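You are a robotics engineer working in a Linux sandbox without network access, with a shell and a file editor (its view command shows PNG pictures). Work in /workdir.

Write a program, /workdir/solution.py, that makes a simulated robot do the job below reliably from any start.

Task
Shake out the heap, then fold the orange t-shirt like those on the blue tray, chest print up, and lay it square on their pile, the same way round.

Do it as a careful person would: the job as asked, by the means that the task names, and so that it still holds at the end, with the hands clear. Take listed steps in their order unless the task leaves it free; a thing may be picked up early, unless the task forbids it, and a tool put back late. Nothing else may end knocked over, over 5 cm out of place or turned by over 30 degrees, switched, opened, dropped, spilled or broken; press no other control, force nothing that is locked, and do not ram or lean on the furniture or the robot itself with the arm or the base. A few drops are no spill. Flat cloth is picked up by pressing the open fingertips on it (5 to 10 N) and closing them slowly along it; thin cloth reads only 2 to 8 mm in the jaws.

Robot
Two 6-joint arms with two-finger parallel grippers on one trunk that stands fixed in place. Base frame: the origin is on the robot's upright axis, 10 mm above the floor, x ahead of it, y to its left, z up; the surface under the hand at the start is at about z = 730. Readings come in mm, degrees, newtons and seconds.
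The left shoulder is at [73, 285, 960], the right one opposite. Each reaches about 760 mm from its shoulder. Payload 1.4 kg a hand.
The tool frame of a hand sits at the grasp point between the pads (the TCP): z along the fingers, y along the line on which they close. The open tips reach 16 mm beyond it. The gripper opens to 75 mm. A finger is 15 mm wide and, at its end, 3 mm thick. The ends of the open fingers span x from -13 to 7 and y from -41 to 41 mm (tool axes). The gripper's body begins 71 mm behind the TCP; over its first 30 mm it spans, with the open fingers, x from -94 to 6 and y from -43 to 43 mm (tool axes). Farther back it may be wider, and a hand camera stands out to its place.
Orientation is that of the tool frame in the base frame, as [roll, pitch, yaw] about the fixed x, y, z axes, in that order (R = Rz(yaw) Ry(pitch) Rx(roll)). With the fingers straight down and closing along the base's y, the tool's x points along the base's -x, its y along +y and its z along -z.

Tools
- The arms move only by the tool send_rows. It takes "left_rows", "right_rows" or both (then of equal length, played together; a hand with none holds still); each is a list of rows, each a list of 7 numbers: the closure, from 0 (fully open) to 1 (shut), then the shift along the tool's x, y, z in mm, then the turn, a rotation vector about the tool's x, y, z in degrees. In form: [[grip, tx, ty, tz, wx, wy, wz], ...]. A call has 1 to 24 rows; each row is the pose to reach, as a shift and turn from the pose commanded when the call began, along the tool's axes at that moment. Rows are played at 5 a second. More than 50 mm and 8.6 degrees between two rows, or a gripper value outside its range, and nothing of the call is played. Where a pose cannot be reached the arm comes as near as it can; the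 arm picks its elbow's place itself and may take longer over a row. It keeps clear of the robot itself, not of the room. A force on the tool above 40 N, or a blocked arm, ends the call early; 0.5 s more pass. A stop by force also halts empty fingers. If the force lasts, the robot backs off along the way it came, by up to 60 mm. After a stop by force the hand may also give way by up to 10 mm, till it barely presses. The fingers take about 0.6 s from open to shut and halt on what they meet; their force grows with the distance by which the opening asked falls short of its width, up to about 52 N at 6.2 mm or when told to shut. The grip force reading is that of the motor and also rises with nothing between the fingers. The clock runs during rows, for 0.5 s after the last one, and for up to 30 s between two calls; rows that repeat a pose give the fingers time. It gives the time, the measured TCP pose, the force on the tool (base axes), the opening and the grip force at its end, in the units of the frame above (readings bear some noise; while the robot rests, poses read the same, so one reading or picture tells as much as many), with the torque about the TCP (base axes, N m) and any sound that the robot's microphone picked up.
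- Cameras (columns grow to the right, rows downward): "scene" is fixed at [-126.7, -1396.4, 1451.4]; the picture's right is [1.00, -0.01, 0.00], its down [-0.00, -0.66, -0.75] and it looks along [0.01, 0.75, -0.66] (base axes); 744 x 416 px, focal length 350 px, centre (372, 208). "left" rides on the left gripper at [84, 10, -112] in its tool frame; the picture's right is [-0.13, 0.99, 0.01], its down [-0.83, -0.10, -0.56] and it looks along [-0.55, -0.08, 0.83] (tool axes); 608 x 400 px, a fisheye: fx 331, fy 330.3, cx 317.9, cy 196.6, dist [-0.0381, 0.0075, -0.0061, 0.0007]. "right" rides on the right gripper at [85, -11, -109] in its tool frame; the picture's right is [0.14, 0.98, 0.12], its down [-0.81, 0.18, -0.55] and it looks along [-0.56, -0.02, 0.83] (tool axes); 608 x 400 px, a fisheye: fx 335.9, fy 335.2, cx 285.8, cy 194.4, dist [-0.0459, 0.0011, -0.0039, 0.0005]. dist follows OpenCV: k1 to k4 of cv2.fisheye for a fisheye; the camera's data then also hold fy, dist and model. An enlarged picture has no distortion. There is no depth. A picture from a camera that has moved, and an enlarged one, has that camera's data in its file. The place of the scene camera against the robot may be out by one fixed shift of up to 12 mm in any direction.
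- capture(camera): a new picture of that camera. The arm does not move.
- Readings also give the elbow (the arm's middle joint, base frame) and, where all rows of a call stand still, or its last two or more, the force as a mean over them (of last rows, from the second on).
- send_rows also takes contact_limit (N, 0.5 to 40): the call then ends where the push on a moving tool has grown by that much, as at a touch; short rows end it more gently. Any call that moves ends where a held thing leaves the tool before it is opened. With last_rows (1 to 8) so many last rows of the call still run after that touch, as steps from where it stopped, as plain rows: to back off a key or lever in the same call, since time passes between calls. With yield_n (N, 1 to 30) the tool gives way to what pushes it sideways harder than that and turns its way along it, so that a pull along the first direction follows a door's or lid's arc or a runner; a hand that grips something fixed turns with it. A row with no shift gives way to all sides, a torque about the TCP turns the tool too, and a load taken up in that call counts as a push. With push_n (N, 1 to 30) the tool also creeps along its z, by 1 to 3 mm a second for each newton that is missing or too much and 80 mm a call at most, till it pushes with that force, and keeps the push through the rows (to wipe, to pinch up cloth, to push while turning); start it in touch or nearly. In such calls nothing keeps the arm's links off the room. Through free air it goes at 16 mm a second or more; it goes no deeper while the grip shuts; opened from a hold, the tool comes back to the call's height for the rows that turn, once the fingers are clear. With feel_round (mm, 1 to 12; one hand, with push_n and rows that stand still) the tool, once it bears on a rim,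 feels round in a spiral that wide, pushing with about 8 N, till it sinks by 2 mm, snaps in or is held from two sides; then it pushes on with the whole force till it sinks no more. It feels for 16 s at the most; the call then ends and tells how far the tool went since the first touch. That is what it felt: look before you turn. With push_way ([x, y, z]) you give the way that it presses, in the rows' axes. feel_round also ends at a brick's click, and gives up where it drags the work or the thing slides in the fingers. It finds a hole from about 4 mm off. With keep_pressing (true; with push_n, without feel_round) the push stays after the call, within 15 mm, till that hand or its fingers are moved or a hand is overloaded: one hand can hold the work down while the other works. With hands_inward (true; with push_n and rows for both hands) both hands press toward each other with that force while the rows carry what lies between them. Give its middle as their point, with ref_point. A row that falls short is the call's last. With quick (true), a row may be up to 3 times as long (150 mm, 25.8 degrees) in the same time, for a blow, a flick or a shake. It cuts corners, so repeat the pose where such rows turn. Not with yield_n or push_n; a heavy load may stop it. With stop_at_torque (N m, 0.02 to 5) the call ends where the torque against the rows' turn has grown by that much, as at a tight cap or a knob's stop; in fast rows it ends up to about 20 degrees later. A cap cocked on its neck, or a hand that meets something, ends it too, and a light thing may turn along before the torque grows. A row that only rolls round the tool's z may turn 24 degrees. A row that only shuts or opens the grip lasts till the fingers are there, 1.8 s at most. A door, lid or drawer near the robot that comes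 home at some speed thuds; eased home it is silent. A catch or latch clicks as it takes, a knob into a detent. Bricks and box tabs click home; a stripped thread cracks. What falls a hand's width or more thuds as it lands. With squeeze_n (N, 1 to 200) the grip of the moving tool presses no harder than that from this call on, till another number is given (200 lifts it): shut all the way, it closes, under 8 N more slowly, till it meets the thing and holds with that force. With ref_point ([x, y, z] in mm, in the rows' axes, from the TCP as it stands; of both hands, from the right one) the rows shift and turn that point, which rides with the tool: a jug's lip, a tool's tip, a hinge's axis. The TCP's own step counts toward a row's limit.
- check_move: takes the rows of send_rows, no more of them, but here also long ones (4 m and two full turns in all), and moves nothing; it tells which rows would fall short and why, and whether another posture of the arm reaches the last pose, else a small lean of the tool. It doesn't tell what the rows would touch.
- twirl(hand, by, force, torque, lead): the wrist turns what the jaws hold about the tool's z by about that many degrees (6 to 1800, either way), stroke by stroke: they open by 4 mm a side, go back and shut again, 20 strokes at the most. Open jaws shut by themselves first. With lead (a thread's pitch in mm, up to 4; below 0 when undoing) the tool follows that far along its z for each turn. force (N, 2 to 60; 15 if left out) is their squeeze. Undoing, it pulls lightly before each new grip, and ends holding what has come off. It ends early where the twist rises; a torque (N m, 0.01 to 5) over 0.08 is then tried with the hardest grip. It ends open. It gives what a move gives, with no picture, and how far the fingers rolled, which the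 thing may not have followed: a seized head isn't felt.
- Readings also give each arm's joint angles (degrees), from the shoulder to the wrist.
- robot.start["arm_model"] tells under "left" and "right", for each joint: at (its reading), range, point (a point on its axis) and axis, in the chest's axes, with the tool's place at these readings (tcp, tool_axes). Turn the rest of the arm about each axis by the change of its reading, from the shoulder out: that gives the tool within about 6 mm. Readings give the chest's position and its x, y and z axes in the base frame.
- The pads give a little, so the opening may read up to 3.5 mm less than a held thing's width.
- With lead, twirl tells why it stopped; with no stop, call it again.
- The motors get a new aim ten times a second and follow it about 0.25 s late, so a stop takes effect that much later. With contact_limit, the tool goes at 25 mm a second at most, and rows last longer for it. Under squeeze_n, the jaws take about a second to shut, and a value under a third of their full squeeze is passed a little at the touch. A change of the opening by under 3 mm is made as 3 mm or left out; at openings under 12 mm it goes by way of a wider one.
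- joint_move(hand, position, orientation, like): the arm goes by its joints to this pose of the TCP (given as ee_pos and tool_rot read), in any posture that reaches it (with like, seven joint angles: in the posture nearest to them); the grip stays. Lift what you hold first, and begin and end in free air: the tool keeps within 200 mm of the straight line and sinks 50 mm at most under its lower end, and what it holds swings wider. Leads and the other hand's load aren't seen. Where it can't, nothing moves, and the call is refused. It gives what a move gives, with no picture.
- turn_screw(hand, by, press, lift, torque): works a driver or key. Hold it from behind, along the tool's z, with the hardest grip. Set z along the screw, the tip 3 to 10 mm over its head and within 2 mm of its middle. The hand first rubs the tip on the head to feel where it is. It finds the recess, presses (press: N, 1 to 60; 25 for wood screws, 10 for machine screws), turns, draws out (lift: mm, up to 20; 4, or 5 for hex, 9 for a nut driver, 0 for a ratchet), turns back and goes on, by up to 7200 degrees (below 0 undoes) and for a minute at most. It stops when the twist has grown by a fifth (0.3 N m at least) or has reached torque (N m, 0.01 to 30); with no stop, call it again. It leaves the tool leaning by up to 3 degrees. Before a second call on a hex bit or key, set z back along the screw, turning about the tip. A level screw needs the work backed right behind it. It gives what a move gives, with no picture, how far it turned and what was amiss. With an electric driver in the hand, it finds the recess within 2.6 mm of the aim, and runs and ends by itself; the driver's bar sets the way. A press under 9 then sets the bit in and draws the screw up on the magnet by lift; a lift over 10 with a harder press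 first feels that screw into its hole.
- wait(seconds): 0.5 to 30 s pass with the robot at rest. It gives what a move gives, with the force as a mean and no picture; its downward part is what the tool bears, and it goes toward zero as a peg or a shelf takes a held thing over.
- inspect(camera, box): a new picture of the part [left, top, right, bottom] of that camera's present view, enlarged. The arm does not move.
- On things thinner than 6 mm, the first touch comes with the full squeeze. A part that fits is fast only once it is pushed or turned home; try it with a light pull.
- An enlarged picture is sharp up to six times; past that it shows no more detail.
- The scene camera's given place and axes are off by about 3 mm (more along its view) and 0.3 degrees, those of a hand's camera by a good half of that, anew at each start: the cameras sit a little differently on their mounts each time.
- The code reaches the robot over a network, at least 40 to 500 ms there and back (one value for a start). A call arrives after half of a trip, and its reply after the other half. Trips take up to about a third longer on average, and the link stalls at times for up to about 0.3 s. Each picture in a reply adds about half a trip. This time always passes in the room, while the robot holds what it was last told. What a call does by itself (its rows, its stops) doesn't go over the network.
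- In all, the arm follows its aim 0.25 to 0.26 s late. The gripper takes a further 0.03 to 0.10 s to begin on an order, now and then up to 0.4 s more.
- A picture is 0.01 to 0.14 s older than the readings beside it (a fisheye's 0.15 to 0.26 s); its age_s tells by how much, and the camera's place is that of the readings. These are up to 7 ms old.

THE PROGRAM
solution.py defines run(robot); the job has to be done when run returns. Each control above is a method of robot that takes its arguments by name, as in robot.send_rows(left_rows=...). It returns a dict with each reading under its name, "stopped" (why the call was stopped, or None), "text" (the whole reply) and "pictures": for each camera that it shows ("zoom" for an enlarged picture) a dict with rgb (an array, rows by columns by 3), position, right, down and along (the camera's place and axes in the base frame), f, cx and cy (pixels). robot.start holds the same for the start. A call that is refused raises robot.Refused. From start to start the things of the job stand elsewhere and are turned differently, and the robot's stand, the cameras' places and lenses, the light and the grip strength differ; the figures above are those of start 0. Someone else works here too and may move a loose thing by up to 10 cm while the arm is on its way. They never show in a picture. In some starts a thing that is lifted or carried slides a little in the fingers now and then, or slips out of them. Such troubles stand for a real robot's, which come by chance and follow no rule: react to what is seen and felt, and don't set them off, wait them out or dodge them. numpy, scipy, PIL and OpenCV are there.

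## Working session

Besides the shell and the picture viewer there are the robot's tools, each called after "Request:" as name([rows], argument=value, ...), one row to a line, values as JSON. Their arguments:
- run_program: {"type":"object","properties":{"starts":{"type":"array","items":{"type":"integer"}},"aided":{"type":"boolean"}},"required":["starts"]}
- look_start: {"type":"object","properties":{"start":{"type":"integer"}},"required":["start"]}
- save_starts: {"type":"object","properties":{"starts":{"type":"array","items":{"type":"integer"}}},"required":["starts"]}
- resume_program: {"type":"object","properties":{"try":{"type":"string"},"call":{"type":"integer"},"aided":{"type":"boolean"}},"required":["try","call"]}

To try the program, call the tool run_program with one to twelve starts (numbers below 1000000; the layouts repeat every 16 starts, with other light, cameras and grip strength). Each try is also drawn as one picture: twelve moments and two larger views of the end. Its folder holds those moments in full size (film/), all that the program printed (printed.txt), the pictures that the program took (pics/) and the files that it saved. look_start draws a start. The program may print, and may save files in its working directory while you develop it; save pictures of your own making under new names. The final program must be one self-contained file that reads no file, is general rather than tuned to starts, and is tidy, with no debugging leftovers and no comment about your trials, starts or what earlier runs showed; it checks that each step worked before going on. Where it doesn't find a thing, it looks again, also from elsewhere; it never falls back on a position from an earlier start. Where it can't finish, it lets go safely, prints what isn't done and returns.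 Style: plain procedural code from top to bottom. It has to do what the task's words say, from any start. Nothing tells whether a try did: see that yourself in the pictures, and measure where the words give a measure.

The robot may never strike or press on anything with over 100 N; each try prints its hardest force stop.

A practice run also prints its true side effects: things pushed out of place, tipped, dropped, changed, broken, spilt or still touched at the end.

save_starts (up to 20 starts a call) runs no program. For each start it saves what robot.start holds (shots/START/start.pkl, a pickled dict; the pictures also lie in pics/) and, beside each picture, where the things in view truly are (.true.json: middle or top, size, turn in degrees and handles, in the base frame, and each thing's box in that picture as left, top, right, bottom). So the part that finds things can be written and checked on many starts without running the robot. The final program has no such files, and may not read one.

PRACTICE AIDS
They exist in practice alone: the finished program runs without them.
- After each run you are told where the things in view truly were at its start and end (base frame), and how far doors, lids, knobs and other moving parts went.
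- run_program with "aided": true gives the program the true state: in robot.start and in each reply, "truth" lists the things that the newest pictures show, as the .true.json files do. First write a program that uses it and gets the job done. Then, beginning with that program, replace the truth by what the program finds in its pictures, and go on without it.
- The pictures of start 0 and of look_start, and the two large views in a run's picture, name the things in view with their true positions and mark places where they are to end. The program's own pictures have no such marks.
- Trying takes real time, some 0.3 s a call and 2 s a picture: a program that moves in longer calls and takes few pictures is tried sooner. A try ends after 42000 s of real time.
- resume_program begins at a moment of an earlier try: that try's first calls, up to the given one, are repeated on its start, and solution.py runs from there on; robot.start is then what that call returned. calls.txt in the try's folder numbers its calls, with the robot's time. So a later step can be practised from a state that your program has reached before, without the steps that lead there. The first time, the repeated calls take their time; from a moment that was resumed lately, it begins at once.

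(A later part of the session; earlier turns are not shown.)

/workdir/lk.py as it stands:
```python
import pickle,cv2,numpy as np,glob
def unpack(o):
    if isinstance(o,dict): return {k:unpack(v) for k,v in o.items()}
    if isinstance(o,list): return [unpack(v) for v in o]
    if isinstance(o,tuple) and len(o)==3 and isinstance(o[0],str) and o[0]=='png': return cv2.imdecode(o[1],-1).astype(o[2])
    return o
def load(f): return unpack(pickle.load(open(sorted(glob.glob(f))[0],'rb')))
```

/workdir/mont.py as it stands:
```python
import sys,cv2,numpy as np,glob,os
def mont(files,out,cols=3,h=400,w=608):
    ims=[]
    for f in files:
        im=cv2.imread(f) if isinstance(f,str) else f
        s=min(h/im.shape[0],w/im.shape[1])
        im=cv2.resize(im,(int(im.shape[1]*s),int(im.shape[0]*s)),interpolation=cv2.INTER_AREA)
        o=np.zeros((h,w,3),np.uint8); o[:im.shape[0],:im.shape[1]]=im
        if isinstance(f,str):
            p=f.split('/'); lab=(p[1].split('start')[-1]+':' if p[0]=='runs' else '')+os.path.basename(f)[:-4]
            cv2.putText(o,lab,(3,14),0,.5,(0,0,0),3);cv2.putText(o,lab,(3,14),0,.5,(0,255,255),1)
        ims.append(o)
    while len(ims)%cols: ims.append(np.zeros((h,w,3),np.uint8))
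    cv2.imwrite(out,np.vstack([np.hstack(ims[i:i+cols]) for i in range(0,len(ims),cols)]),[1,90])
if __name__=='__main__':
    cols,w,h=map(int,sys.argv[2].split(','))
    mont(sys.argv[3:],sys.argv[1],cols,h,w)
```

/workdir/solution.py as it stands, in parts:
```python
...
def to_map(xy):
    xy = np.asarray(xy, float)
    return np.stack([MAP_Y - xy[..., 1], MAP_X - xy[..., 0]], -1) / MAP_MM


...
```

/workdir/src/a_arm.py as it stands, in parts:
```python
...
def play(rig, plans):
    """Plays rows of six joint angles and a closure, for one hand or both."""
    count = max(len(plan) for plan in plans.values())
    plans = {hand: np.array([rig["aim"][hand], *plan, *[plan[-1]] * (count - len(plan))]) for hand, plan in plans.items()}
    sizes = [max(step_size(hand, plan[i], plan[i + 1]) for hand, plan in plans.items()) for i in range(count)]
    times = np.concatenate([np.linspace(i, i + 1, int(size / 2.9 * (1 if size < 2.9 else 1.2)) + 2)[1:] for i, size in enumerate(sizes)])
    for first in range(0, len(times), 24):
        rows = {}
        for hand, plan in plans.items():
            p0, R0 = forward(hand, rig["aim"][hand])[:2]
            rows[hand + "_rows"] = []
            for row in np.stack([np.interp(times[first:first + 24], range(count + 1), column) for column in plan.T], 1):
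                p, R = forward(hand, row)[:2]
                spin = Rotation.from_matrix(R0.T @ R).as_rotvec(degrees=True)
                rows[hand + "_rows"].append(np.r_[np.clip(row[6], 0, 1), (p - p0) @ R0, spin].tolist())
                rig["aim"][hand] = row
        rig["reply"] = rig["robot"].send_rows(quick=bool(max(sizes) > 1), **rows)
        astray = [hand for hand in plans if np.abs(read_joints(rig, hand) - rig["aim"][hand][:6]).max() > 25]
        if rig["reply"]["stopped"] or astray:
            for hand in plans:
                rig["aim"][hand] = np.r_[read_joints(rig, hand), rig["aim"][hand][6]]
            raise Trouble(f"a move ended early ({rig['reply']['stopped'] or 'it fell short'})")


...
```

Request:
run_program(starts=[0,1,2,6,4,7], aided=true)

```text
start 0: the program ran to its end; ended at 120 s after 126 calls; force stops 0; side effects: shirt is still touched; picture: runs/006_start0/film.png
truly, at the start (base frame, mm): orange t-shirt middle [479.0, -250.0, 769.0], its own corners (two of the hem, then the upper outer ends) [[434.0, -151.0, 739.0], [470.0, -196.0, 732.0], [372.0, -171.0, 738.0], [547.0, -155.0, 731.0]], the middle of its top edge [469.0, -351.0, 735.0], 13% lying open
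truly, at the end (base frame, mm): orange t-shirt middle [465.0, -199.0, 736.0], its own corners (two of the hem, then the upper outer ends) [[300.0, 150.0, 733.0], [490.0, -45.0, 732.0], [289.0, -554.0, 738.0], [791.0, -89.0, 735.0]], the middle of its top edge [641.0, -428.0, 732.0], 72% lying open; folded orange t-shirt middle [489.0, 425.0, 744.0]; nipple cap middle [556.0, 159.0, 531.0], turned -173.0 degrees; shirt tray middle [495.0, 426.0, 736.0], turned -95.0 degrees; folded orange t-shirt middle [495.0, 431.0, 763.0]; nipple cap middle [562.0, 104.0, 531.0], turned -173.0 degrees; idler cap tray middle [613.0, 190.0, 527.0], turned -173.0 degrees

start 1: the program ran to its end; ended at 104 s after 118 calls; force stops 0; side effects: none; picture: runs/006_start1/film.png
truly, at the start (base frame, mm): orange t-shirt middle [434.0, -290.0, 774.0], its own corners (two of the hem, then the upper outer ends) [[516.0, -186.0, 735.0], [496.0, -222.0, 735.0], [382.0, -182.0, 739.0], [437.0, -193.0, 735.0]], the middle of its top edge [401.0, -361.0, 760.0], 15% lying open
truly, at the end (base frame, mm): orange t-shirt middle [518.0, -150.0, 745.0], its own corners (two of the hem, then the upper outer ends) [[471.0, -480.0, 738.0], [674.0, -459.0, 735.0], [592.0, 41.0, 755.0], [218.0, -31.0, 689.0]], the middle of its top edge [526.0, 143.0, 743.0], 64% lying open

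start 2: the program ran to its end; ended at 34 s after 48 calls; force stops 0; side effects: none; picture: runs/006_start2/film.png
truly, at the start (base frame, mm): orange t-shirt middle [443.0, -206.0, 769.0], its own corners (two of the hem, then the upper outer ends) [[455.0, -157.0, 747.0], [428.0, -265.0, 750.0], [264.0, -199.0, 738.0], [533.0, -177.0, 738.0]], the middle of its top edge [370.0, -287.0, 739.0], 17% lying open; folded orange t-shirt middle [454.0, 377.0, 769.0]; folded orange t-shirt middle [447.0, 372.0, 750.0]; shirt tray middle [453.0, 373.0, 743.0], turned -101.0 degrees
truly, at the end (base frame, mm): orange t-shirt middle [443.0, -206.0, 769.0], its own corners (two of the hem, then the upper outer ends) [[455.0, -157.0, 747.0], [428.0, -265.0, 750.0], [264.0, -199.0, 738.0], [533.0, -177.0, 738.0]], the middle of its top edge [370.0, -287.0, 739.0], 17% lying open

start 6: the program ran to its end; ended at 90 s after 70 calls; force stops 0; side effects: shirt is still touched; picture: runs/006_start6/film.png
truly, at the start (base frame, mm): orange t-shirt middle [499.0, -289.0, 779.0], its own corners (two of the hem, then the upper outer ends) [[580.0, -201.0, 743.0], [562.0, -234.0, 743.0], [434.0, -186.0, 771.0], [498.0, -181.0, 742.0]], the middle of its top edge [444.0, -344.0, 789.0], 15% lying open
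truly, at the end (base frame, mm): orange t-shirt middle [378.0, -45.0, 766.0], its own corners (two of the hem, then the upper outer ends) [[517.0, 73.0, 743.0], [506.0, 2.0, 742.0], [372.0, -237.0, 742.0], [383.0, -161.0, 742.0]], the middle of its top edge [256.0, -251.0, 749.0], 23% lying open

start 4: the program ran to its end; ended at 92 s after 117 calls; force stops 0; side effects: shirt pile was pushed out of place; picture: runs/006_start4/film.png
truly, at the start (base frame, mm): orange t-shirt middle [501.0, -322.0, 776.0], its own corners (two of the hem, then the upper outer ends) [[457.0, -378.0, 735.0], [474.0, -330.0, 735.0], [590.0, -371.0, 740.0], [442.0, -411.0, 735.0]], the middle of its top edge [418.0, -236.0, 737.0], 13% lying open
truly, at the end (base frame, mm): orange t-shirt middle [501.0, -322.0, 775.0], its own corners (two of the hem, then the upper outer ends) [[457.0, -378.0, 735.0], [474.0, -330.0, 735.0], [590.0, -371.0, 740.0], [442.0, -411.0, 735.0]], the middle of its top edge [418.0, -236.0, 737.0], 13% lying open

start 7: the program ran to its end; ended at 49 s after 50 calls; force stops 0; side effects: shirt pile tipped; shirt pile was pushed out of place; shirt pile is still touched; picture: runs/006_start7/film.png
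truly, at the start (base frame, mm): orange t-shirt middle [402.0, -309.0, 769.0], its own corners (two of the hem, then the upper outer ends) [[428.0, -239.0, 742.0], [443.0, -348.0, 734.0], [345.0, -357.0, 733.0], [503.0, -269.0, 733.0]], the middle of its top edge [369.0, -430.0, 737.0], 14% lying open; folded orange t-shirt middle [563.0, 302.0, 765.0]; folded orange t-shirt middle [556.0, 297.0, 746.0]; shirt tray middle [562.0, 297.0, 738.0], turned -99.0 degrees
truly, at the end (base frame, mm): orange t-shirt middle [402.0, -309.0, 769.0], its own corners (two of the hem, then the upper outer ends) [[428.0, -239.0, 742.0], [443.0, -348.0, 734.0], [345.0, -357.0, 733.0], [503.0, -269.0, 733.0]], the middle of its top edge [369.0, -430.0, 737.0], 14% lying open; folded orange t-shirt middle [344.0, 377.0, 962.0]
```

```bash
cd /workdir; for s in 0 2 6; do tail -n +15 runs/006_start$s/log.txt | sed "s/'corners'.*'top_z'/'top_z'/; s/send_rows //; s/'name': 'orange t-shirt', //; s/\.0,/,/g; s/array//g" | cut -c1-300; echo; done
```

```text
LOOK heap {'centre': [479, -250, 769.0], 'top_z': 846, 'own_corners': [[434, -151, 739.0], [470, -196, 732.0], [372, -171, 738.0], [547, -155, 731.0]], 'lies_open': 0.13, 'neck': [469, -351, 735.0]}
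STRIP s1 [ 373.  -197.7] 157.13336924441077 {'opening': 55} [36.  30.  26.8 23.9 18.4 19.4 23.2 37.5 41.  39.2 38.8 35.5 37.1 38.6 30.3 16.5 31.1 38.4 35.4 46.5 48.6 46.1 41.  38.7 36.5 37.6 41.  44.5 36.9]
[32.7 +3.5 w2/55] n8 Q  l: [ 310.6  327.  1203.8] F[0.9 0.1 0.9] g0.0/38.8 r: [ 346.1 -209.1  913.8] F[1.9 2.6 2.1] g55.1/0.1
[35.9 +3.2 w70/125] n13 Q  r: [ 371.2 -197.1  747. ] F[-0.4  0.1  4.8] g5.9/18.1
[39.2 +3.3 w81/206] n13 Q  r: [ 323.7 -472.8 1558.4] F[-0.5 -0.5 -0.4] g4.8/52.4
SNAP s1 [([ 320.3,  321.8, 1194.9]), ([ 329.6, -469.8, 1565.7])] {'centre': [335, -487, 1206.0], 'top_z': 1587, 'own_corners': [[418, -539, 847.0], [380, -495, 1058.0], [321, -461, 1568.0], [320, -439, 964.0]], 'lies_open': 0.08, 'neck': [426, -449, 1305.0]}
[43.3 +4.1 w65/278] n15 Q  r: [492.1  91.1 928.7] F[-2.4 -3.  -1.2] g4.8/51.4
[45.5 +2.2 w33/311] n7 Q  r: [ 470.8   68.6 1108.8] F[-0.7 -0.4 -0.7] g44.8/0.1
[48.1 +2.6 w2/313] n10 Q  l: [ 442.8  270.4 1164.7] F[-1.2  0.4  0. ] g0.0/38.8 r: [ 447.1 -268.4 1166.1] F[-2.8 -0.5 -4.5] g0.0/39.8
[50.1 +2.0 w1/318] n3 Q  l: [ 431.8  207.7 1186.9] F[0.5 0.2 0.7] g0.0/39.1 r: [ 431.7 -208.  1188.5] F[1.  0.4 0.3] g0.0/40.4
[52.1 +2.0 w1/322] n3 Q  l: [ 406.3  157.2 1230.5] F[-0.1  0.1 -1. ] g0.0/39.2 r: [ 407.8 -159.  1229.8] F[-3.7  2.1 -3.8] g0.0/40.1
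LOOK s1 {'centre': [428, -137, 748.0], 'top_z': 792, 'own_corners': [[354, -418, 732.0], [504, -285, 741.0], [629, 37, 742.0], [382, -242, 731.0]], 'lies_open': 0.3, 'neck': [574, -24, 733.0]}
STRIP s2 [ 342.5 -384.1] -94.83719351757533 {'opening': 55} [29.3 30.5 31.  30.1 18.4 30.5 37.2 26.5 16.6 18.5 14.4 16.7 18.5 26.7 40.2 25.6 43.2 29.9 19.5 12.2 11.  14.3 22.1 29.9 37.5 42.  45.9 17.5 37.5 46.5 45.7 42.8]
[55.4 +3.3 w2/328] n7 Q  l: [ 315.1  327.8 1205.7] F[ 0.4 -0.2  1.2] g0.0/38.8 r: [ 320.8 -376.5  921. ] F[4.2 0.4 0.5] g55.1/0.0
[58.6 +3.2 w45/373] n13 Q  r: [ 340.7 -380.3  749.5] F[-1.   1.6  7.7] g8.1/19.0
[62.4 +3.8 w67/440] n13 Q  r: [ 338.7 -465.1 1549.8] F[-1.   1.  -5.9] g7.8/15.3
SNAP s2 [([ 324.7,  322.9, 1196.9]), ([ 341. , -472.9, 1560.6])] {'centre': [354, -452, 1174.0], 'top_z': 1585, 'own_corners': [[321, -480, 1585.0], [389, -518, 1290.0], [397, -459, 893.0], [415, -510, 1043.0]], 'lies_open': 0.07, 'neck': [281, -511, 904.0]}
[67.0 +4.6 w75/520] n18 Q  r: [488.1  82.  767.6] F[-3.8 -5.   0.9] g7.0/13.2
[69.1 +2.1 w28/549] n7 Q  r: [474.3  68.1 940.2] F[-0.4 -1.5 -1.8] g45.1/0.0
[71.5 +2.4 w2/551] n9 Q  l: [ 442.4  273.1 1169. ] F[-1.   0.1 -0.9] g0.0/39.3 r: [ 446.  -270.  1164.8] F[3.3 0.7 3.2] g0.0/39.7
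[73.5 +2.0 w1/556] n3 Q  l: [ 432.2  209.7 1190. ] F[-0.3  0.4  0.3] g0.0/39.4 r: [ 432.6 -205.4 1184.4] F[ 1.4 -0.6  1.4] g0.0/40.3
[75.5 +2.0 w1/561] n3 Q  l: [ 408.6  157.8 1229.6] F[0.7 0.4 1.1] g0.0/38.2 r: [ 408.2 -154.2 1229.4] F[-2.5 -0.5 -2.6] g0.0/40.4
LOOK s2 {'centre': [368, -142, 754.0], 'top_z': 829, 'own_corners': [[520, 118, 738.0], [500, -16, 740.0], [399, -256, 731.0], [458, -231, 731.0]], 'lies_open': 0.25, 'neck': [275, -358, 731.0]}
TWO d3 [[ 499.2   87.1  732.3]
 [ 302.  -344.6  732.3]] [np.float64(56.02413559135777), np.float64(-122.29435745930685)] out {'opening': 55} [21.7 24.6 19.5 15.6 12.4 12.5 25.5 32.4 19.7 12.1 18.5 14.3 15.6 15.7 15.7 15.7]
[79.7 +4.2 w3/568] n11 Q  l: [471.4  97.  921. ] F[0.2 0.4 1.2] g54.8/0.2 r: [ 271.8 -343.7  914.6] F[ 2.5 -0.8  1.4] g55.1/0.1
[82.9 +3.2 w41/609] n13 Q  l: [491.3  85.8 748.7] F[-3.3  3.5  5.9] g7.0/11.5 r: [ 295.1 -342.6  747.4] F[-3.   1.3 13.6] g3.3/52.1
[85.1 +2.2 w37/645] n7 Q  l: [ 327.6   29.  1350.8] F[ 0.8 -3.6  4.7] g6.7/11.0 r: [ 332.1 -454.9 1350.2] F[ 1.1  1.2 -2.5] g3.3/52.3
  spread 474.6674609132257 474.18408470162996
[86.2 +1.1 w15/660] n2 Q  l: [ 328.3   74.7 1353.7] F[-0.1 -2.  -0.6] g6.7/11.0 r: [ 332.5 -496.  1351.1] F[-0.8  2.7 -5.9] g3.3/52.0
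  spread 574.6674609132257 560.0527761919711
[87.4 +1.2 w21/682] n2   l: [ 332.8   99.8 1351.1] F[-0.1 -6.3  0.2] g7.4/14.9 r: [ 331.3 -515.6 1360.5] F[-0.4  7.9 -4.6] g3.3/51.4
  spread 674.6674609132257 604.0149530120788
SNAP d3_taut [([ 344.8,   90.6, 1348.8]), ([ 338.7, -513.3, 1361.1])] {'centre': [333, -244, 1219.0], 'top_z': 1393, 'own_corners': [[347, 86, 1382.0], [324, 95, 1054.0], [280, -390, 940.0], [387, -393, 1216.0]], 'lies_open': 0.15, 'neck': [330, -537, 1269.0]}
[27.6 27.6 27.6 27.6 27.6 45.6 25.3 45.6 25.1 14.9 14.9 15.7 20.3 37.7 49.7 59.6 66.1 65.2 56.7 30.5 50.5 49.9 49.1 46.3]
[92.0 +4.6 w62/755] n16 Q  l: [620.8  75.4 775.9] F[-0.2 -1.1  0.5] g6.7/11.7 r: [ 624.3 -500.6  765.3] F[-7.4  4.6  2. ] g3.3/51.9
SNAP d3_laid [([629. ,  71.9, 762. ]), ([ 630.5, -500.4,  753.6])] {'centre': [571, -238, 747.0], 'top_z': 801, 'own_corners': [[655, 69, 780.0], [493, 109, 746.0], [340, -410, 742.0], [642, -369, 731.0]], 'lies_open': 0.4, 'neck': [599, -522, 732.0]}
[94.6 +2.6 w34/792] n7 Q  l: [599.4  92.7 939.9] F[ 3.2 -0.7  0.9] g44.8/0.0 r: [ 603.7 -500.2  936.8] F[ 0.7 -0.1 -2.2] g45.1/0.1
[97.1 +2.5 w4/796] n9 Q  l: [ 442.   268.9 1165.1] F[-2.2  0.3 -4.5] g0.0/33.9 r: [ 444.  -272.3 1162.6] F[-4.2  0.3 -4.6] g0.0/37.3
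[99.1 +2.0 w1/801] n3 Q  l: [ 434.8  206.2 1189. ] F[-0.4 -0.3 -1.3] g0.0/33.8 r: [ 430.1 -207.6 1188.4] F[ 0.2 -0.5  0.9] g0.0/37.7
[101.0 +1.9 w1/805] n3 Q  l: [ 410.8  156.1 1230.6] F[-1.3 -0.2 -0.8] g0.0/34.1 r: [ 406.4 -157.8 1231.4] F[ 0.6 -0.7  0.6] g0.0/37.3
LOOK d3 {'centre': [574, -237, 745.0], 'top_z': 784, 'own_corners': [[638, 123, 732.0], [493, 109, 746.0], [340, -410, 742.0], [642, -366, 731.0]], 'lies_open': 0.43, 'neck': [601, -519, 732.0]}
TWO a4 [[ 628.6   85.5  732.3]
 [ 351.9 -381.   732.3]] [np.float64(71.8207299812451), np.float64(-174.30156570766061)] fling {'opening': 55} [32.2 25.4 21.5 18.  12.  11.7 21.1 38.1 39.2 28.5 28.7 29.6 29.1 28.8 28.8 28.8]
[105.5 +4.5 w3/812] n12 Q  l: [604.   99.4 912.6] F[-8.4  1.  -0.3] g55.5/0.1 r: [ 324.9 -378.7  919.5] F[ 1.4 -0.3  1.2] g54.8/0.1
[108.7 +3.2 w34/846] n13 Q  l: [622.8  88.6 747.4] F[0.4 0.8 5.6] g6.7/9.2 r: [ 344.8 -384.4  744.3] F[-1.4 -0.6  6.4] g3.7/51.8
[110.8 +2.1 w29/875] n7 Q  l: [ 334.1   64.7 1352.3] F[ 0.2  1.1 -7.4] g4.4/52.3 r: [ 332.6 -482.1 1347.4] F[-0.2  0.9 -4.1] g3.3/51.9
  spread 542.4495876127826 531.7286490019161
[111.9 +1.1 w14/889] n2 Q  l: [ 331.3  111.6 1351.2] F[-0.4 -2.1  1.2] g4.4/51.7 r: [ 332.4 -528.5 1345.7] F[-0.4  3.7 -5.2] g3.3/52.3
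  spread 642.4495876127826 626.9504764299802
[113.1 +1.2 w15/905] n2 Q  l: [ 327.7  142.8 1347.9] F[-0.7 -5.  -5.3] g4.4/51.7 r: [ 334.3 -560.3 1353.6] F[-1.2  5.9 -3.7] g3.7/52.2
  spread 742.4495876127826 689.4284080078528
SNAP a4_taut [([ 336.4,  131.4, 1344. ]), ([ 341.4, -557.9, 1354.1])] {'centre': [349, -201, 1205.0], 'top_z': 1383, 'own_corners': [[320, 137, 1328.0], [314, -54, 1153.0], [336, -566, 1337.0], [364, -93, 889.0]], 'lies_open': 0.13, 'neck': [359, -420, 1030.0]}
[28.  28.  28.  28.  28.  44.7 26.  44.7 26.1 17.5 12.5 12.5 11.7 28.  48.6 54.5 16.9 38.9 58.2 59.  37.5 21.8 11.3 15.4 19.7 25.1 33.5]
[118.3 +5.2 w68/982] n19 Q  l: [322.4 120.4 789.1] F[-0.1 -0.3  0.7] g4.1/51.9 r: [ 289.8 -540.1  757.5] F[ 0.  -0.2  2.2] g3.3/51.7
SNAP a4_laid [([328.4, 114.8, 774.9]), ([ 299.3, -539.8,  749.2])] {'centre': [466, -198, 740.0], 'top_z': 805, 'own_corners': [[305, 122, 772.0], [491, -43, 732.0], [288, -545, 739.0], [790, -89, 735.0]], 'lies_open': 0.69, 'neck': [641, -428, 732.0]}
[119.7 +1.4 w14/999] n7 Q  l: [321.9 127.3 787.7] F[-0.5  0.6 -0.3] g44.8/0.1 r: [ 289.9 -548.2  763.6] F[-0.2 -0.5 -2.4] g44.8/0.1
Traceback (most recent call last):
  File "solution.py", line 869, in run
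    (pile_lane if n in (4, 7) else heap_lane)(rig, n)
    ~~~~~~~~~~~~~~~~~~~~~~~~~~~~~~~~~~~~~~~~~^^^^^^^^
  File "solution.py", line 778, in heap_lane
    two_hands(rig, np.([a, c]), [ra, rc], "fling" if n in (0, 1) else "out", "a4", **how)
    ~~~~~~~~~^^^^^^^^^^^^^^^^^^^^^^^^^^^^^^^^^^^^^^^^^^^^^^^^^^^^^^^^^^^^^^^^^^^^^^^^^^^^^^^^^
  File "solution.py", line 758, in two_hands
    let_go(rig, plan)
    ~~~~~~^^^^^^^^^^^
  File "solution.py", line 576, in let_go
    follow(rig, plan, [-5, -5, -5, -4, -3, -2, -1], 1 - opening / 75, up([1, 2, 4, 0, 0, 0, 0]))
    ~~~~~~^^^^^^^^^^^^^^^^^^^^^^^^^^^^^^^^^^^^^^^^^^^^^^^^^^^^^^^^^^^^^^^^^^^^^^^^^^^^^^^^^^^^^^
  File "solution.py", line 559, in follow
    play(rig, {hand: [np.r_[motor_joints(rig, hand, path[k, i], axes[k, i], forces[k, i]), closures[k]] for k in range(len(path))]
    ~~~~^^^^^^^^^^^^^^^^^^^^^^^^^^^^^^^^^^^^^^^^^^^^^^^^^^^^^^^^^^^^^^^^^^^^^^^^^^^^^^^^^^^^^^^^^^^^^^^^^^^^^^^^^^^^^^^^^^^^^^^^^^
  File "solution.py", line 196, in play
    raise Trouble(f"a move ended early ({rig['reply']['stopped'] or 'it fell short'})")
<run_path>.Trouble: a move ended early (it fell short)


LOOK heap {'centre': [443, -206, 769.0], 'top_z': 852, 'own_corners': [[455, -157, 747.0], [428, -265, 750.0], [264, -199, 738.0], [533, -177, 738.0]], 'lies_open': 0.17, 'neck': [370, -287, 739.0]}
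STRIP s1 [ 286.7 -190.6] 131.7762672472838 {'opening': 70} [28.  27.2 22.5 19.9 18.4 23.5 29.6 14.9  9.8 31.4 46.4 45.3 43.9 40.  38.6 19.5 40.1 41.  32.8 26.6 27.  28.  31.3 35.1 36.5 38.6 42.  45.4 39.5]
[31.1 +3.2 w2/52] n7 Q  l: [ 311.3  327.2 1203.3] F[1.2 0.6 2.4] g0.0/38.8 r: [ 256.8 -195.5  923.4] F[3.4 1.6 0.8] g69.8/0.1
[32.2 +1.1 w1/53] n13 Q  r: [ 277.4 -180.6  818.9] F[0.3 0.  0.9] g69.8/0.0
[34.5 +2.3 w2/55] n13 Q  r: [ 332.9 -467.7 1431.4] F[-0.1  1.8 -1.3] g0.0/41.4
Traceback (most recent call last):
  File "solution.py", line 869, in run
    (pile_lane if n in (4, 7) else heap_lane)(rig, n)
    ~~~~~~~~~~~~~~~~~~~~~~~~~~~~~~~~~~~~~~~~~^^^^^^^^
  File "solution.py", line 764, in heap_lane
    strip(rig, *lobe_spot(sight["shirt"]), False, "s1", **how)
    ~~~~~^^^^^^^^^^^^^^^^^^^^^^^^^^^^^^^^^^^^^^^^^^^^^^^^^^^^^
  File "solution.py", line 705, in strip
    follow(rig, plan, slice(5, k + 4))
    ~~~~~~^^^^^^^^^^^^^^^^^^^^^^^^^^^^
  File "solution.py", line 559, in follow
    play(rig, {hand: [np.r_[motor_joints(rig, hand, path[k, i], axes[k, i], forces[k, i]), closures[k]] for k in range(len(path))]
    ~~~~^^^^^^^^^^^^^^^^^^^^^^^^^^^^^^^^^^^^^^^^^^^^^^^^^^^^^^^^^^^^^^^^^^^^^^^^^^^^^^^^^^^^^^^^^^^^^^^^^^^^^^^^^^^^^^^^^^^^^^^^^^
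  File "solution.py", line 196, in play
    raise Trouble(f"a move ended early ({rig['reply']['stopped'] or 'it fell short'})")
<run_path>.Trouble: a move ended early (it fell short)


LOOK heap {'centre': [499, -289, 779.0], 'top_z': 897, 'own_corners': [[580, -201, 743.0], [562, -234, 743.0], [434, -186, 771.0], [498, -181, 742.0]], 'lies_open': 0.15, 'neck': [444, -344, 789.0]}
STRIP s1 [ 598.2 -371.2] -56.506424279197 {'opening': 55, 'rows': 3} [42.9 52.8 57.1 48.  18.4 50.6 47.2 43.1 37.6 33.7 33.6 39.4 40.6 42.  40.3 22.1 42.2 35.6 22.1 15.6 15.1 15.8 19.7 24.9 29.6 34.6 39.  42.3 41.1]
[53.1 +5.6 w3/70] n7 Q  l: [ 312.9  327.4 1205.3] F[ 0.7 -0.4  0.8] g0.0/44.0 r: [ 568.9 -366.5  943. ] F[-5.6  0.6 -0.3] g54.9/0.1
[56.3 +3.2 w61/131] n11 Q  r: [ 592.  -366.6  768.6] F[0.9 1.2 6.6] g0.3/9.6
[59.8 +3.5 w84/215] n13 Q  r: [ 297.  -460.2 1575.9] F[-0.3  2.4 -7.1] g0.3/7.7
SNAP s1 [([ 314.2,  330.5, 1200.9]), ([ 336.5, -473.1, 1560.2])] {'centre': [325, -408, 1264.0], 'top_z': 1543, 'own_corners': [[387, -489, 1344.0], [373, -474, 1298.0], [382, -378, 1030.0], [380, -338, 1056.0]], 'lies_open': 0.08, 'neck': [289, -489, 1036.0]}
[65.2 +5.4 w67/302] n15 Q  r: [472.9 101.7 952.4] F[-2.1 -6.6 -1.6] g0.0/4.9
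[67.8 +2.6 w44/346] n7 Q  r: [ 455.2   79.8 1127.3] F[ 0.1 -0.1 -2.3] g44.8/0.1
[70.7 +2.9 w5/351] n10 Q  l: [ 440.2  270.6 1166.4] F[-0.8 -0.3 -0.7] g0.0/44.4 r: [ 453.2 -271.3 1168.4] F[ 0.1 -0.2 -0.2] g0.0/43.4
[75.1 +4.4 w1/358] n3 Q  l: [ 430.9  209.  1189.3] F[ 0.  -0.2  0. ] g0.0/44.0 r: [ 439.4 -207.9 1193.9] F[-1.4 -0.5 -1.3] g0.0/43.3
[79.4 +4.3 w1/365] n3 Q  l: [ 406.5  156.4 1232.1] F[-2.9  0.  -2.5] g0.0/43.9 r: [ 413.1 -157.  1234.5] F[ 0.3 -0.4  0.1] g0.0/43.7
LOOK s1 {'centre': [379, -39, 767.0], 'top_z': 898, 'own_corners': [[516, 73, 743.0], [505, 2, 742.0], [364, -235, 742.0], [380, -158, 742.0]], 'lies_open': 0.23, 'neck': [239, -236, 752.0]}
STRIP s2 [ 288.2 -257.6] -118.33210780799624 {'opening': 55, 'rows': 3} [31.8 22.9 16.8 13.2 10.4 11.2 25.  30.7 17.5 12.7 23.7 22.  30.5 36.8 19.3 11.  27.5 38.4 34.3 45.6 44.7 42.1 46.9 42.7 47.6 47.6 17.5 37.5 46.7 46.6 46.5]
[86.0 +6.6 w3/374] n11 Q  l: [ 314.2  328.2 1205.1] F[ 0.  -0.6  0.8] g0.0/44.2 r: [ 263.2 -263.3  932.9] F[ 2.8 -1.   2. ] g55.3/0.1
[88.1 +2.1 w23/396] n11 Q  r: [ 292.4 -255.   766.9] F[-0.9 -1.3 14.5] g55.3/0.0
[89.8 +1.7 w36/433] n13 Q  r: [ 291.5 -250.   766.8] F[-2.7 -0.9 12.1] g4.9/31.3
Traceback (most recent call last):
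  File "solution.py", line 869, in run
    (pile_lane if n in (4, 7) else heap_lane)(rig, n)
    ~~~~~~~~~~~~~~~~~~~~~~~~~~~~~~~~~~~~~~~~~^^^^^^^^
  File "solution.py", line 767, in heap_lane
    strip(rig, *tip_spot(sight["shirt"] & grow(map_polygon(rig["table"]), -5), -u), True, "s2", **how)
    ~~~~~^^^^^^^^^^^^^^^^^^^^^^^^^^^^^^^^^^^^^^^^^^^^^^^^^^^^^^^^^^^^^^^^^^^^^^^^^^^^^^^^^^^^^^^^^^^^^
  File "solution.py", line 705, in strip
    follow(rig, plan, slice(5, k + 4))
    ~~~~~~^^^^^^^^^^^^^^^^^^^^^^^^^^^^
  File "solution.py", line 559, in follow
    play(rig, {hand: [np.r_[motor_joints(rig, hand, path[k, i], axes[k, i], forces[k, i]), closures[k]] for k in range(len(path))]
    ~~~~^^^^^^^^^^^^^^^^^^^^^^^^^^^^^^^^^^^^^^^^^^^^^^^^^^^^^^^^^^^^^^^^^^^^^^^^^^^^^^^^^^^^^^^^^^^^^^^^^^^^^^^^^^^^^^^^^^^^^^^^^^
  File "solution.py", line 196, in play
    raise Trouble(f"a move ended early ({rig['reply']['stopped'] or 'it fell short'})")
<run_path>.Trouble: a move ended early (it fell short)
```

```bash
cd /workdir; for s in 1 4 7; do tail -n +15 runs/006_start$s/log.txt | grep -v 'g0.0/.*g0.0/' | sed "s/send_rows //; s/'name': 'orange t-shirt', 'centre'.*'top_z'/'top_z'/; s/\.0,/,/g; s/array//g; s/'name': 'folded orange t-shirt', //g" | cut -c1-380; echo; done
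```

```text
LOOK heap {'top_z': 881, 'own_corners': [[516, -186, 735.0], [496, -222, 735.0], [382, -182, 739.0], [437, -193, 735.0]], 'lies_open': 0.15, 'neck': [401, -361, 760.0]}
STRIP s1 [ 559.5 -210.3] 34.789615455162384 {'opening': 40} [59.9 68.7 67.3 48.  18.4 54.7 49.2 55.1 51.2 44.7 42.5 32.7 18.  25.2 31.9 20.2 11.  27.7 39.5 35.3 48.2 51.1 52.7 46.7 43.9 41.5 41.5 42.7 44.9 38.6]
[30.8 +3.6 w3/56] n10 Q  l: [ 311.1  328.3 1205.3] F[0.7 0.1 0.8] g0.0/40.1 r: [ 532.4 -220.   930.3] F[5.1 0.3 1.9] g39.9/0.0
[34.5 +3.7 w93/148] n13 Q  r: [ 556.7 -214.4  760.5] F[-0.5 -0.7  7.5] g4.0/53.0
[38.0 +3.5 w76/225] n14 Q  r: [ 308.2 -465.9 1564.7] F[-1.   2.1 -7.5] g3.8/53.1
SNAP s1 [([ 318.6,  321.4, 1180.8]), ([ 331.6, -469.5, 1566.8])] {'top_z': 1578, 'own_corners': [[353, -500, 1482.0], [262, -561, 1143.0], [325, -439, 889.0], [329, -544, 1202.0]], 'lies_open': 0.09, 'neck': [294, -417, 1037.0]}
[41.9 +3.9 w74/304] n15 Q  r: [483.2  90.8 932.5] F[-2.2 -4.5 -1.4] g3.8/52.6
[44.3 +2.4 w29/333] n7 Q  r: [ 462.5   72.5 1118.9] F[ 1.9  2.  -0.1] g44.7/0.1
LOOK s1 {'top_z': 797, 'own_corners': [[519, 34, 753.0], [464, -233, 745.0], [362, -255, 735.0], [445, -132, 735.0]], 'lies_open': 0.28, 'neck': [269, -234, 750.0]}
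STRIP s2 [ 266.4 -355.7] -118.75469835138291 {'opening': 40} [23.7 20.2 14.8 12.2 10.6 10.4 24.1 21.8 13.9 20.3 16.4 18.  25.2 31.9 20.2 11.  27.7 39.2 35.  45.9 44.2 41.6 49.7 43.1 50.1 50.  17.5 37.5 48.9 47.8 44.5]
[54.3 +4.0 w3/352] n11 Q  l: [ 312.3  327.5 1201.7] F[0.3 0.  2.3] g0.0/39.8 r: [ 241.3 -359.9  921.7] F[0.3 2.2 0.5] g39.9/0.1
[57.5 +3.2 w46/397] n13 Q  r: [ 258.1 -363.8  752.5] F[-2.2 -0.2 10.3] g3.8/13.6
[60.7 +3.2 w49/446] n13 Q  r: [ 308.8 -467.6 1563.1] F[-2.7  1.3 -6.9] g3.6/12.5
SNAP s2 [([ 319.6,  320.7, 1177.2]), ([ 332.2, -471.1, 1565.2])] {'top_z': 1570, 'own_corners': [[340, -458, 866.0], [395, -572, 1023.0], [294, -512, 1455.0], [284, -458, 1045.0]], 'lies_open': 0.08, 'neck': [281, -526, 1407.0]}
[64.9 +4.2 w62/513] n17 Q  r: [491.9  90.9 770.1] F[-3.  -5.1  1.3] g3.4/12.7
[66.9 +2.0 w31/544] n7 Q  r: [473.   75.1 944.8] F[ 0.5 -0.3 -0.3] g44.9/0.0
LOOK s2 {'top_z': 824, 'own_corners': [[459, -346, 747.0], [463, -336, 777.0], [424, 11, 770.0], [342, -274, 765.0]], 'lies_open': 0.24, 'neck': [400, -42, 766.0]}
TWO d3 [[ 505.3   56.   734.8]
 [ 406.  -341.5  734.8]] [np.float64(69.12549277513651), np.float64(-117.80444274985962)] out {'opening': 40} [25.8 35.6 39.2 34.7 18.4 26.8 32.  42.1 36.5 24.4 22.9 20.7 20.1 19.7 19.7 19.7]
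[77.3 +4.5 w3/564] n14 Q  l: [485.3  68.1 930.3] F[0.5 0.  2.3] g39.9/0.0 r: [ 379.6 -346.8  920.8] F[ 1.4 -0.7 -0.9] g39.9/0.0
[80.5 +3.2 w78/642] n13 Q  l: [505.3  58.  760.8] F[-4.2  1.5  7.4] g6.5/18.9 r: [ 406.1 -348.5  759.1] F[-1.6  0.3 10.1] g2.9/7.2
[82.7 +2.2 w46/688] n7 Q  l: [ 322.7    0.8 1372.6] F[-1.9  1.8 -7.2] g4.8/53.0 r: [ 317.5 -428.5 1366.1] F[ 0.7  1.9 -5.4] g2.7/7.0
  spread 409.65424746959314 406.33653877842943
[83.7 +1.0 w18/706] n2 Q  l: [ 315.3   46.8 1371.8] F[ 0.2 -2.6  4.2] g4.8/53.3 r: [ 317.3 -472.6 1364.6] F[ 0.7  2.1 -2.4] g2.7/6.9
  spread 509.65424746959314 502.67051510934425
[84.7 +1.0 w20/726] n2 Q  l: [ 312.8   75.7 1364.1] F[ 0.1 -3.9  2.2] g4.8/53.7 r: [ 317.  -504.7 1366.1] F[-0.8  4.6 -3. ] g3.1/8.9
  spread 609.6542474695932 569.4459582774716
SNAP d3_taut [([ 338.8,   69.6, 1342.2]), ([ 339.7, -499.7, 1356.4])] {'top_z': 1384, 'own_corners': [[415, -469, 978.0], [355, -490, 1334.0], [312, 55, 1299.0], [292, -56, 823.0]], 'lies_open': 0.17, 'neck': [314, 88, 1155.0]}
[23.  23.  23.  23.  23.  44.1 25.7 49.8 27.3 15.8 15.8 16.6 21.5 37.3 45.8 54.1 61.9 63.7 56.  30.5 50.5 48.7 47.  43. ]
[89.1 +4.4 w58/791] n16 Q  l: [627.5  54.3 799.4] F[-5.   0.7  0.9] g4.6/53.0 r: [ 621.3 -491.2  777.7] F[-0.5  0.6  0.9] g2.9/7.3
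SNAP d3_laid [([635.9,  54.3, 767.8]), ([ 628.1, -483.1,  754.7])] {'top_z': 792, 'own_corners': [[471, -480, 738.0], [664, -466, 735.0], [593, 46, 754.0], [217, -31, 690.0]], 'lies_open': 0.63, 'neck': [526, 143, 743.0]}
[91.2 +2.1 w25/818] n7 Q  l: [598.2  75.3 962.3] F[ 2.3 -1.1 -0.8] g44.7/0.0 r: [ 602.  -493.8  950.9] F[-4.2  1.7 -2.3] g44.5/0.1
LOOK d3 {'top_z': 796, 'own_corners': [[471, -480, 738.0], [674, -459, 735.0], [592, 41, 755.0], [218, -31, 689.0]], 'lies_open': 0.64, 'neck': [526, 143, 743.0]}
TWO a4 [[ 280.7    8.3  734.8]
 [ 596.2 -474.1  734.8]] [np.float64(152.86155358805152), np.float64(-86.60786235566307)] fling {'opening': 40} [38.6 32.8 29.7 26.6 15.2 21.  25.8 38.8 51.5 39.6 40.5 32.9 40.  40.  40.  40. ]
[100.9 +3.6 w2/839] n10 Q  l: [252.3  20.  928.4] F[ 0.9 -1.9  1.1] g39.9/0.1 r: [ 572.6 -463.7  929.3] F[ 1.1 -0.2  0.3] g39.9/0.0
[101.9 +1.0 w1/840] n13 Q  l: [265.1   0.2 836. ] F[-0.8  0.8  1.8] g39.9/0.1 r: [ 592.5 -471.   808.2] F[-6.1  0.2  0.7] g39.9/0.0
Traceback (most recent call last):
  File "solution.py", line 869, in run
    (pile_lane if n in (4, 7) else heap_lane)(rig, n)
    ~~~~~~~~~~~~~~~~~~~~~~~~~~~~~~~~~~~~~~~~~^^^^^^^^
  File "solution.py", line 776, in heap_lane
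    two_hands(rig, np.([c, b]), [rc, rb], "fling" if n in (0, 1) else "out", "a4", **how)
    ~~~~~~~~~^^^^^^^^^^^^^^^^^^^^^^^^^^^^^^^^^^^^^^^^^^^^^^^^^^^^^^^^^^^^^^^^^^^^^^^^^^^^^^^^^
  File "solution.py", line 735, in two_hands
    follow(rig, plan, slice(5, -4))
    ~~~~~~^^^^^^^^^^^^^^^^^^^^^^^^^
  File "solution.py", line 559, in follow
    play(rig, {hand: [np.r_[motor_joints(rig, hand, path[k, i], axes[k, i], forces[k, i]), closures[k]] for k in range(len(path))]
    ~~~~^^^^^^^^^^^^^^^^^^^^^^^^^^^^^^^^^^^^^^^^^^^^^^^^^^^^^^^^^^^^^^^^^^^^^^^^^^^^^^^^^^^^^^^^^^^^^^^^^^^^^^^^^^^^^^^^^^^^^^^^^^
  File "solution.py", line 196, in play
    raise Trouble(f"a move ended early ({rig['reply']['stopped'] or 'it fell short'})")
<run_path>.Trouble: a move ended early (it fell short)


LOOK pile {'top_z': 889, 'own_corners': [[457, -378, 735.0], [474, -330, 735.0], [590, -371, 740.0], [442, -411, 735.0]], 'lies_open': 0.13, 'neck': [418, -236, 737.0]}
PILE {'centre': [519, 356, 766.0], 'corners': [[359, 194, 766.0], [672, 238, 775.0], [630, 518, 773.0], [341, 469, 773.0]], 'top_z': 776.0} {'centre': [514, 349, 747.0], 'corners': [[348, 195, 747.0], [683, 251, 751.0], [631, 505, 755.0], [321, 443, 747.0]], 'top_z': 756.0} {'name': 'shirt tray', 'centre': [520, 352, 739.0], 'size': [315, 395, 12.0], 'yaw': -82, 'tilt': 0, 'foo
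P1 170 [28.5 41.8 44.1 31.1  7.9 43.8 42.4 24.1 10.5  9.2 12.9 14.4 31.4 17.8 18.6 30.9 34.1 14.7 39.6 43.4 45.2 31.8]
[32.3 +4.4 w3/54] n13 Q  l: [354.6 438.1 950.9] F[0.8 1.2 0.7] g54.6/0.3 r: [375.4 196.  960.7] F[-4.1 -3.7 -1.2] g54.9/0.0
SNAP p1_pinched [([379.7, 447.8, 760.2]), ([393.8, 219.8, 758.5])] {'centre': [515, 354, 764.0], 'corners': [[359, 191, 755.0], [693, 265, 770.0], [629, 518, 773.0], [317, 439, 761.0]], 'top_z': 776.0}
SNAP p1_up [([ 269.4,  431.9, 1142.3]), ([ 282.4,  209.5, 1140.3])] {'centre': [515, 354, 764.0], 'corners': [[359, 191, 755.0], [693, 265, 770.0], [629, 518, 773.0], [317, 439, 761.0]], 'top_z': 776.0}
SNAP p1_down [([374.8, 449.7, 776.8]), ([386.2, 224.7, 768.9])] {'centre': [516, 355, 765.0], 'corners': [[361, 191, 758.0], [693, 265, 770.0], [629, 518, 773.0], [319, 441, 760.0]], 'top_z': 776.0}
[43.0 +2.5 w7/113] n7 Q  l: [354.8 437.3 960.3] F[-2.1  1.3 -2. ] g44.6/0.0 r: [375.6 195.2 965.8] F[ 1.8  3.2 -0.6] g44.6/0.0
LOOK p1 {'top_z': 889, 'own_corners': [[457, -378, 735.0], [474, -330, 735.0], [590, -371, 740.0], [442, -411, 735.0]], 'lies_open': 0.13, 'neck': [418, -236, 737.0]}
PILE {'centre': [516, 355, 765.0], 'corners': [[361, 191, 758.0], [693, 265, 770.0], [629, 518, 773.0], [319, 441, 760.0]], 'top_z': 776.0} {'centre': [514, 349, 746.0], 'corners': [[349, 195, 745.0], [683, 251, 751.0], [631, 505, 755.0], [321, 443, 745.0]], 'top_z': 757.0} {'name': 'shirt tray', 'centre': [520, 352, 739.0], 'size': [315, 395, 12.0], 'yaw': -82, 'tilt': 0, 'foo
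P2 [18.5 19.5 20.2 19.1 17.4 18.1 26.5 27.8 20.9 16.8 13.  19.9 20.5 24.7 29.2 27.8 19.9 15.5 17.1 18.2 17.6 15.6]
[54.3 +4.1 w2/131] n12 Q  l: [345.9 333.8 946.9] F[-1.5 -2.9 -1.1] g54.9/0.1 r: [ 313.1 -326.6 1205.5] F[-0.6  0.1  0.7] g0.0/38.4
[57.5 +3.2 w18/149] n13 Q  l: [370.6 342.6 772.7] F[ 0.6 -0.5  1. ] g0.0/36.3
[59.4 +1.9 w11/160] n6 Q  l: [ 662.   398.3 1166. ] F[0.6 0.5 1. ] g0.0/36.7
SNAP p2_up [([ 680.1,  383.1, 1153. ]), ([ 320.2, -323.5, 1186.3])] {'centre': [515, 355, 764.0], 'corners': [[358, 194, 759.0], [693, 265, 770.0], [629, 518, 773.0], [339, 468, 764.0]], 'top_z': 776.0}
[61.8 +2.4 w3/164] n7 Q  l: [380.6 353.3 788.7] F[1.2 2.1 0.9] g0.0/36.8
[64.2 +2.4 w5/169] n7 Q  l: [358.5 349.1 956.6] F[-1.1 -0.6 -2. ] g45.6/0.1
LOOK p2 {'top_z': 889, 'own_corners': [[457, -378, 735.0], [474, -330, 735.0], [590, -371, 740.0], [442, -411, 735.0]], 'lies_open': 0.13, 'neck': [418, -236, 737.0]}
PILE {'centre': [515, 355, 764.0], 'corners': [[358, 194, 759.0], [693, 265, 770.0], [629, 518, 773.0], [339, 468, 764.0]], 'top_z': 776.0} {'centre': [514, 349, 746.0], 'corners': [[349, 195, 745.0], [683, 251, 751.0], [631, 505, 755.0], [321, 443, 745.0]], 'top_z': 757.0} {'name': 'shirt tray', 'centre': [520, 352, 739.0], 'size': [315, 395, 12.0], 'yaw': -82, 'tilt': 0, 'foo
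P3 [48.4 52.1 53.6 55.7 33.8 61.4 60.5 59.1 58.1 57.3 56.5 52.7 29.5 43.9 45.3 33.1 47.6 58.4 65.2 67.9 67.8 62.2 48.1 46.4 44.2 44.5 40.9]
[75.1 +3.7 w3/188] n10 Q  l: [627.  297.5 957. ] F[-5.8  0.4 -1.4] g54.6/0.0 r: [ 316.7 -326.6 1204.1] F[-1.3  0.8 -0.4] g0.0/37.6
[78.3 +3.2 w19/206] n13 Q  l: [649.3 298.7 780.9] F[1.3 0.1 3.2] g1.9/55.1
[80.5 +2.2 w14/220] n8 Q  l: [ 395.5  210.5 1445.7] F[-1.9  0.7 -5.3] g1.9/54.6
SNAP p3_up [([ 415.8,  198.9, 1433.4]), ([ 324. , -323.3, 1184.9])] {'centre': [411, 204, 1249.0], 'corners': [[302, 36, 1166.0], [510, 354, 1284.0], [495, 364, 1284.0], [298, 40, 1167.0]], 'top_z': 1464.0}
[83.4 +2.9 w33/255] n10 Q  l: [684.7   4.4 911.2] F[-6.9  3.1 -1. ] g1.6/55.1
[85.4 +2.0 w44/300] n7 Q  l: [ 661.7   20.6 1093.9] F[-1.5  0.  -2.9] g45.0/0.2
LOOK p3 {'top_z': 886, 'own_corners': [[457, -378, 735.0], [474, -330, 735.0], [590, -371, 740.0], [442, -411, 735.0]], 'lies_open': 0.13, 'neck': [418, -236, 737.0]}
PILE {'centre': [514, 349, 746.0], 'corners': [[349, 195, 745.0], [682, 252, 750.0], [631, 505, 756.0], [321, 442, 745.0]], 'top_z': 757.0} {'centre': [514, 349, 746.0], 'corners': [[349, 195, 745.0], [682, 252, 750.0], [631, 505, 756.0], [321, 442, 745.0]], 'top_z': 757.0} {'name': 'shirt tray', 'centre': [520, 352, 739.0], 'size': [315, 395, 12.0], 'yaw': -82, 'tilt': 0, 'foo

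LOOK pile {'top_z': 869, 'own_corners': [[428, -239, 742.0], [443, -348, 734.0], [345, -357, 733.0], [503, -269, 733.0]], 'lies_open': 0.14, 'neck': [369, -430, 737.0]}
PILE {'centre': [563, 302, 765.0], 'corners': [[364, 191, 765.0], [704, 165, 769.0], [714, 426, 772.0], [396, 439, 765.0]], 'top_z': 775.0} {'centre': [556, 297, 746.0], 'corners': [[691, 155, 750.0], [712, 413, 754.0], [397, 440, 746.0], [354, 195, 746.0]], 'top_z': 755.0} {'name': 'shirt tray', 'centre': [562, 297, 738.0], 'size': [315, 395, 12.0], 'yaw': -99, 'tilt': 0, 'foo
P1 210 [29.1 33.6 29.3 28.7 16.4 23.9 23.4 19.9  7.9 12.3 16.3 22.7 21.8  9.4 24.  29.2 30.3 13.5 19.9 21.3 26.2 30.8]
[41.4 +5.4 w3/61] n13 Q  l: [403.7 398.8 946. ] F[0.8 0.  1. ] g70.3/0.0 r: [382.4 181.8 960.6] F[-0.2 -1.4  0.2] g69.9/0.1
[45.0 +3.6 w21/82] n13 Q  l: [434.  404.1 765.7] F[2.4 0.5 2.4] g8.1/24.1 r: [402.  202.3 777.5] F[4.8 3.9 3.4] g8.1/31.8
SNAP p1_pinched [([435.7, 407.9, 754.9]), ([407.2, 207.8, 753. ])] {'centre': [560, 300, 764.0], 'corners': [[402, 177, 748.0], [703, 166, 769.0], [712, 427, 772.0], [438, 456, 760.0]], 'top_z': 776.0}
[48.5 +3.5 w21/111] n6 Q stopped in row 6 (right hand): the held thing left the tool; the commanded pose is now the measured one l: [ 355.8  410.3 1137.5] F[0.3 0.  0. ] g8.5/25.0 r: [ 312.3  198.4 1163.5] F[0.3 0.3 0.4] g0.0/45.0
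    TEXT stopped in row 6 (right hand): the held thing left the tool; the commanded pose is now the measured one
Traceback (most recent call last):
  File "solution.py", line 869, in run
    (pile_lane if n in (4, 7) else heap_lane)(rig, n)
    ~~~~~~~~~~~~~~~~~~~~~~~~~~~~~~~~~~~~~~~~~^^^^^^^^
  File "solution.py", line 824, in pile_lane
    follow(rig, plan, slice(5, 11))
    ~~~~~~^^^^^^^^^^^^^^^^^^^^^^^^^
  File "solution.py", line 559, in follow
    play(rig, {hand: [np.r_[motor_joints(rig, hand, path[k, i], axes[k, i], forces[k, i]), closures[k]] for k in range(len(path))]
    ~~~~^^^^^^^^^^^^^^^^^^^^^^^^^^^^^^^^^^^^^^^^^^^^^^^^^^^^^^^^^^^^^^^^^^^^^^^^^^^^^^^^^^^^^^^^^^^^^^^^^^^^^^^^^^^^^^^^^^^^^^^^^^
  File "solution.py", line 196, in play
    raise Trouble(f"a move ended early ({rig['reply']['stopped'] or 'it fell short'})")
<run_path>.Trouble: a move ended early (stopped in row 6 (right hand): the held thing left the tool; the commanded pose is now the measured one)
```

```bash
cd /workdir && cat > show.py <<'E'
import sys
from lk import *
from mont import mont
import solution as S
def draw(k,crop=True):
    im=k['rgb'][...,::-1].copy()
    t=k.get('truth',{}).get('orange t-shirt')
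    if t:
        for p,c in zip(t['own_corners']+[t['neck']],[(255,0,0),(255,255,0),(0,255,0),(0,255,255),(255,0,255)]):cv2.circle(im,tuple(S.to_map(p[:2]).astype(int)),4,c,1)
    return im[30:470,240:690] if crop else im
if __name__=='__main__':
    ims=[]
    for pat in sys.argv[2:]:
        for f in sorted(glob.glob(pat)):
            k=load(f)
            if 'rgb' in k:
                im=draw(k);cv2.putText(im,f[5:-4],(30,14),0,.45,(0,255,255),1);ims.append(im)
    mont(ims,'v/m.jpg',int(sys.argv[1]),440,450)
E
python3 show.py 4 'runs/006_start[016]/k0[2-9]*' 'runs/006_start[016]/k1*'; ls runs/006_start0
```

```text
calls.txt
film
film.png
k00_rig.pkl
k01_heap.pkl
k02_snap_s1.pkl
k03_s1.pkl
k04_snap_s2.pkl
k05_s2.pkl
k06_snap_d3_taut.pkl
k07_snap_d3_laid.pkl
k08_d3.pkl
k09_snap_a4_taut.pkl
k10_snap_a4_laid.pkl
log.txt
pics
printed.txt
solution.py
```

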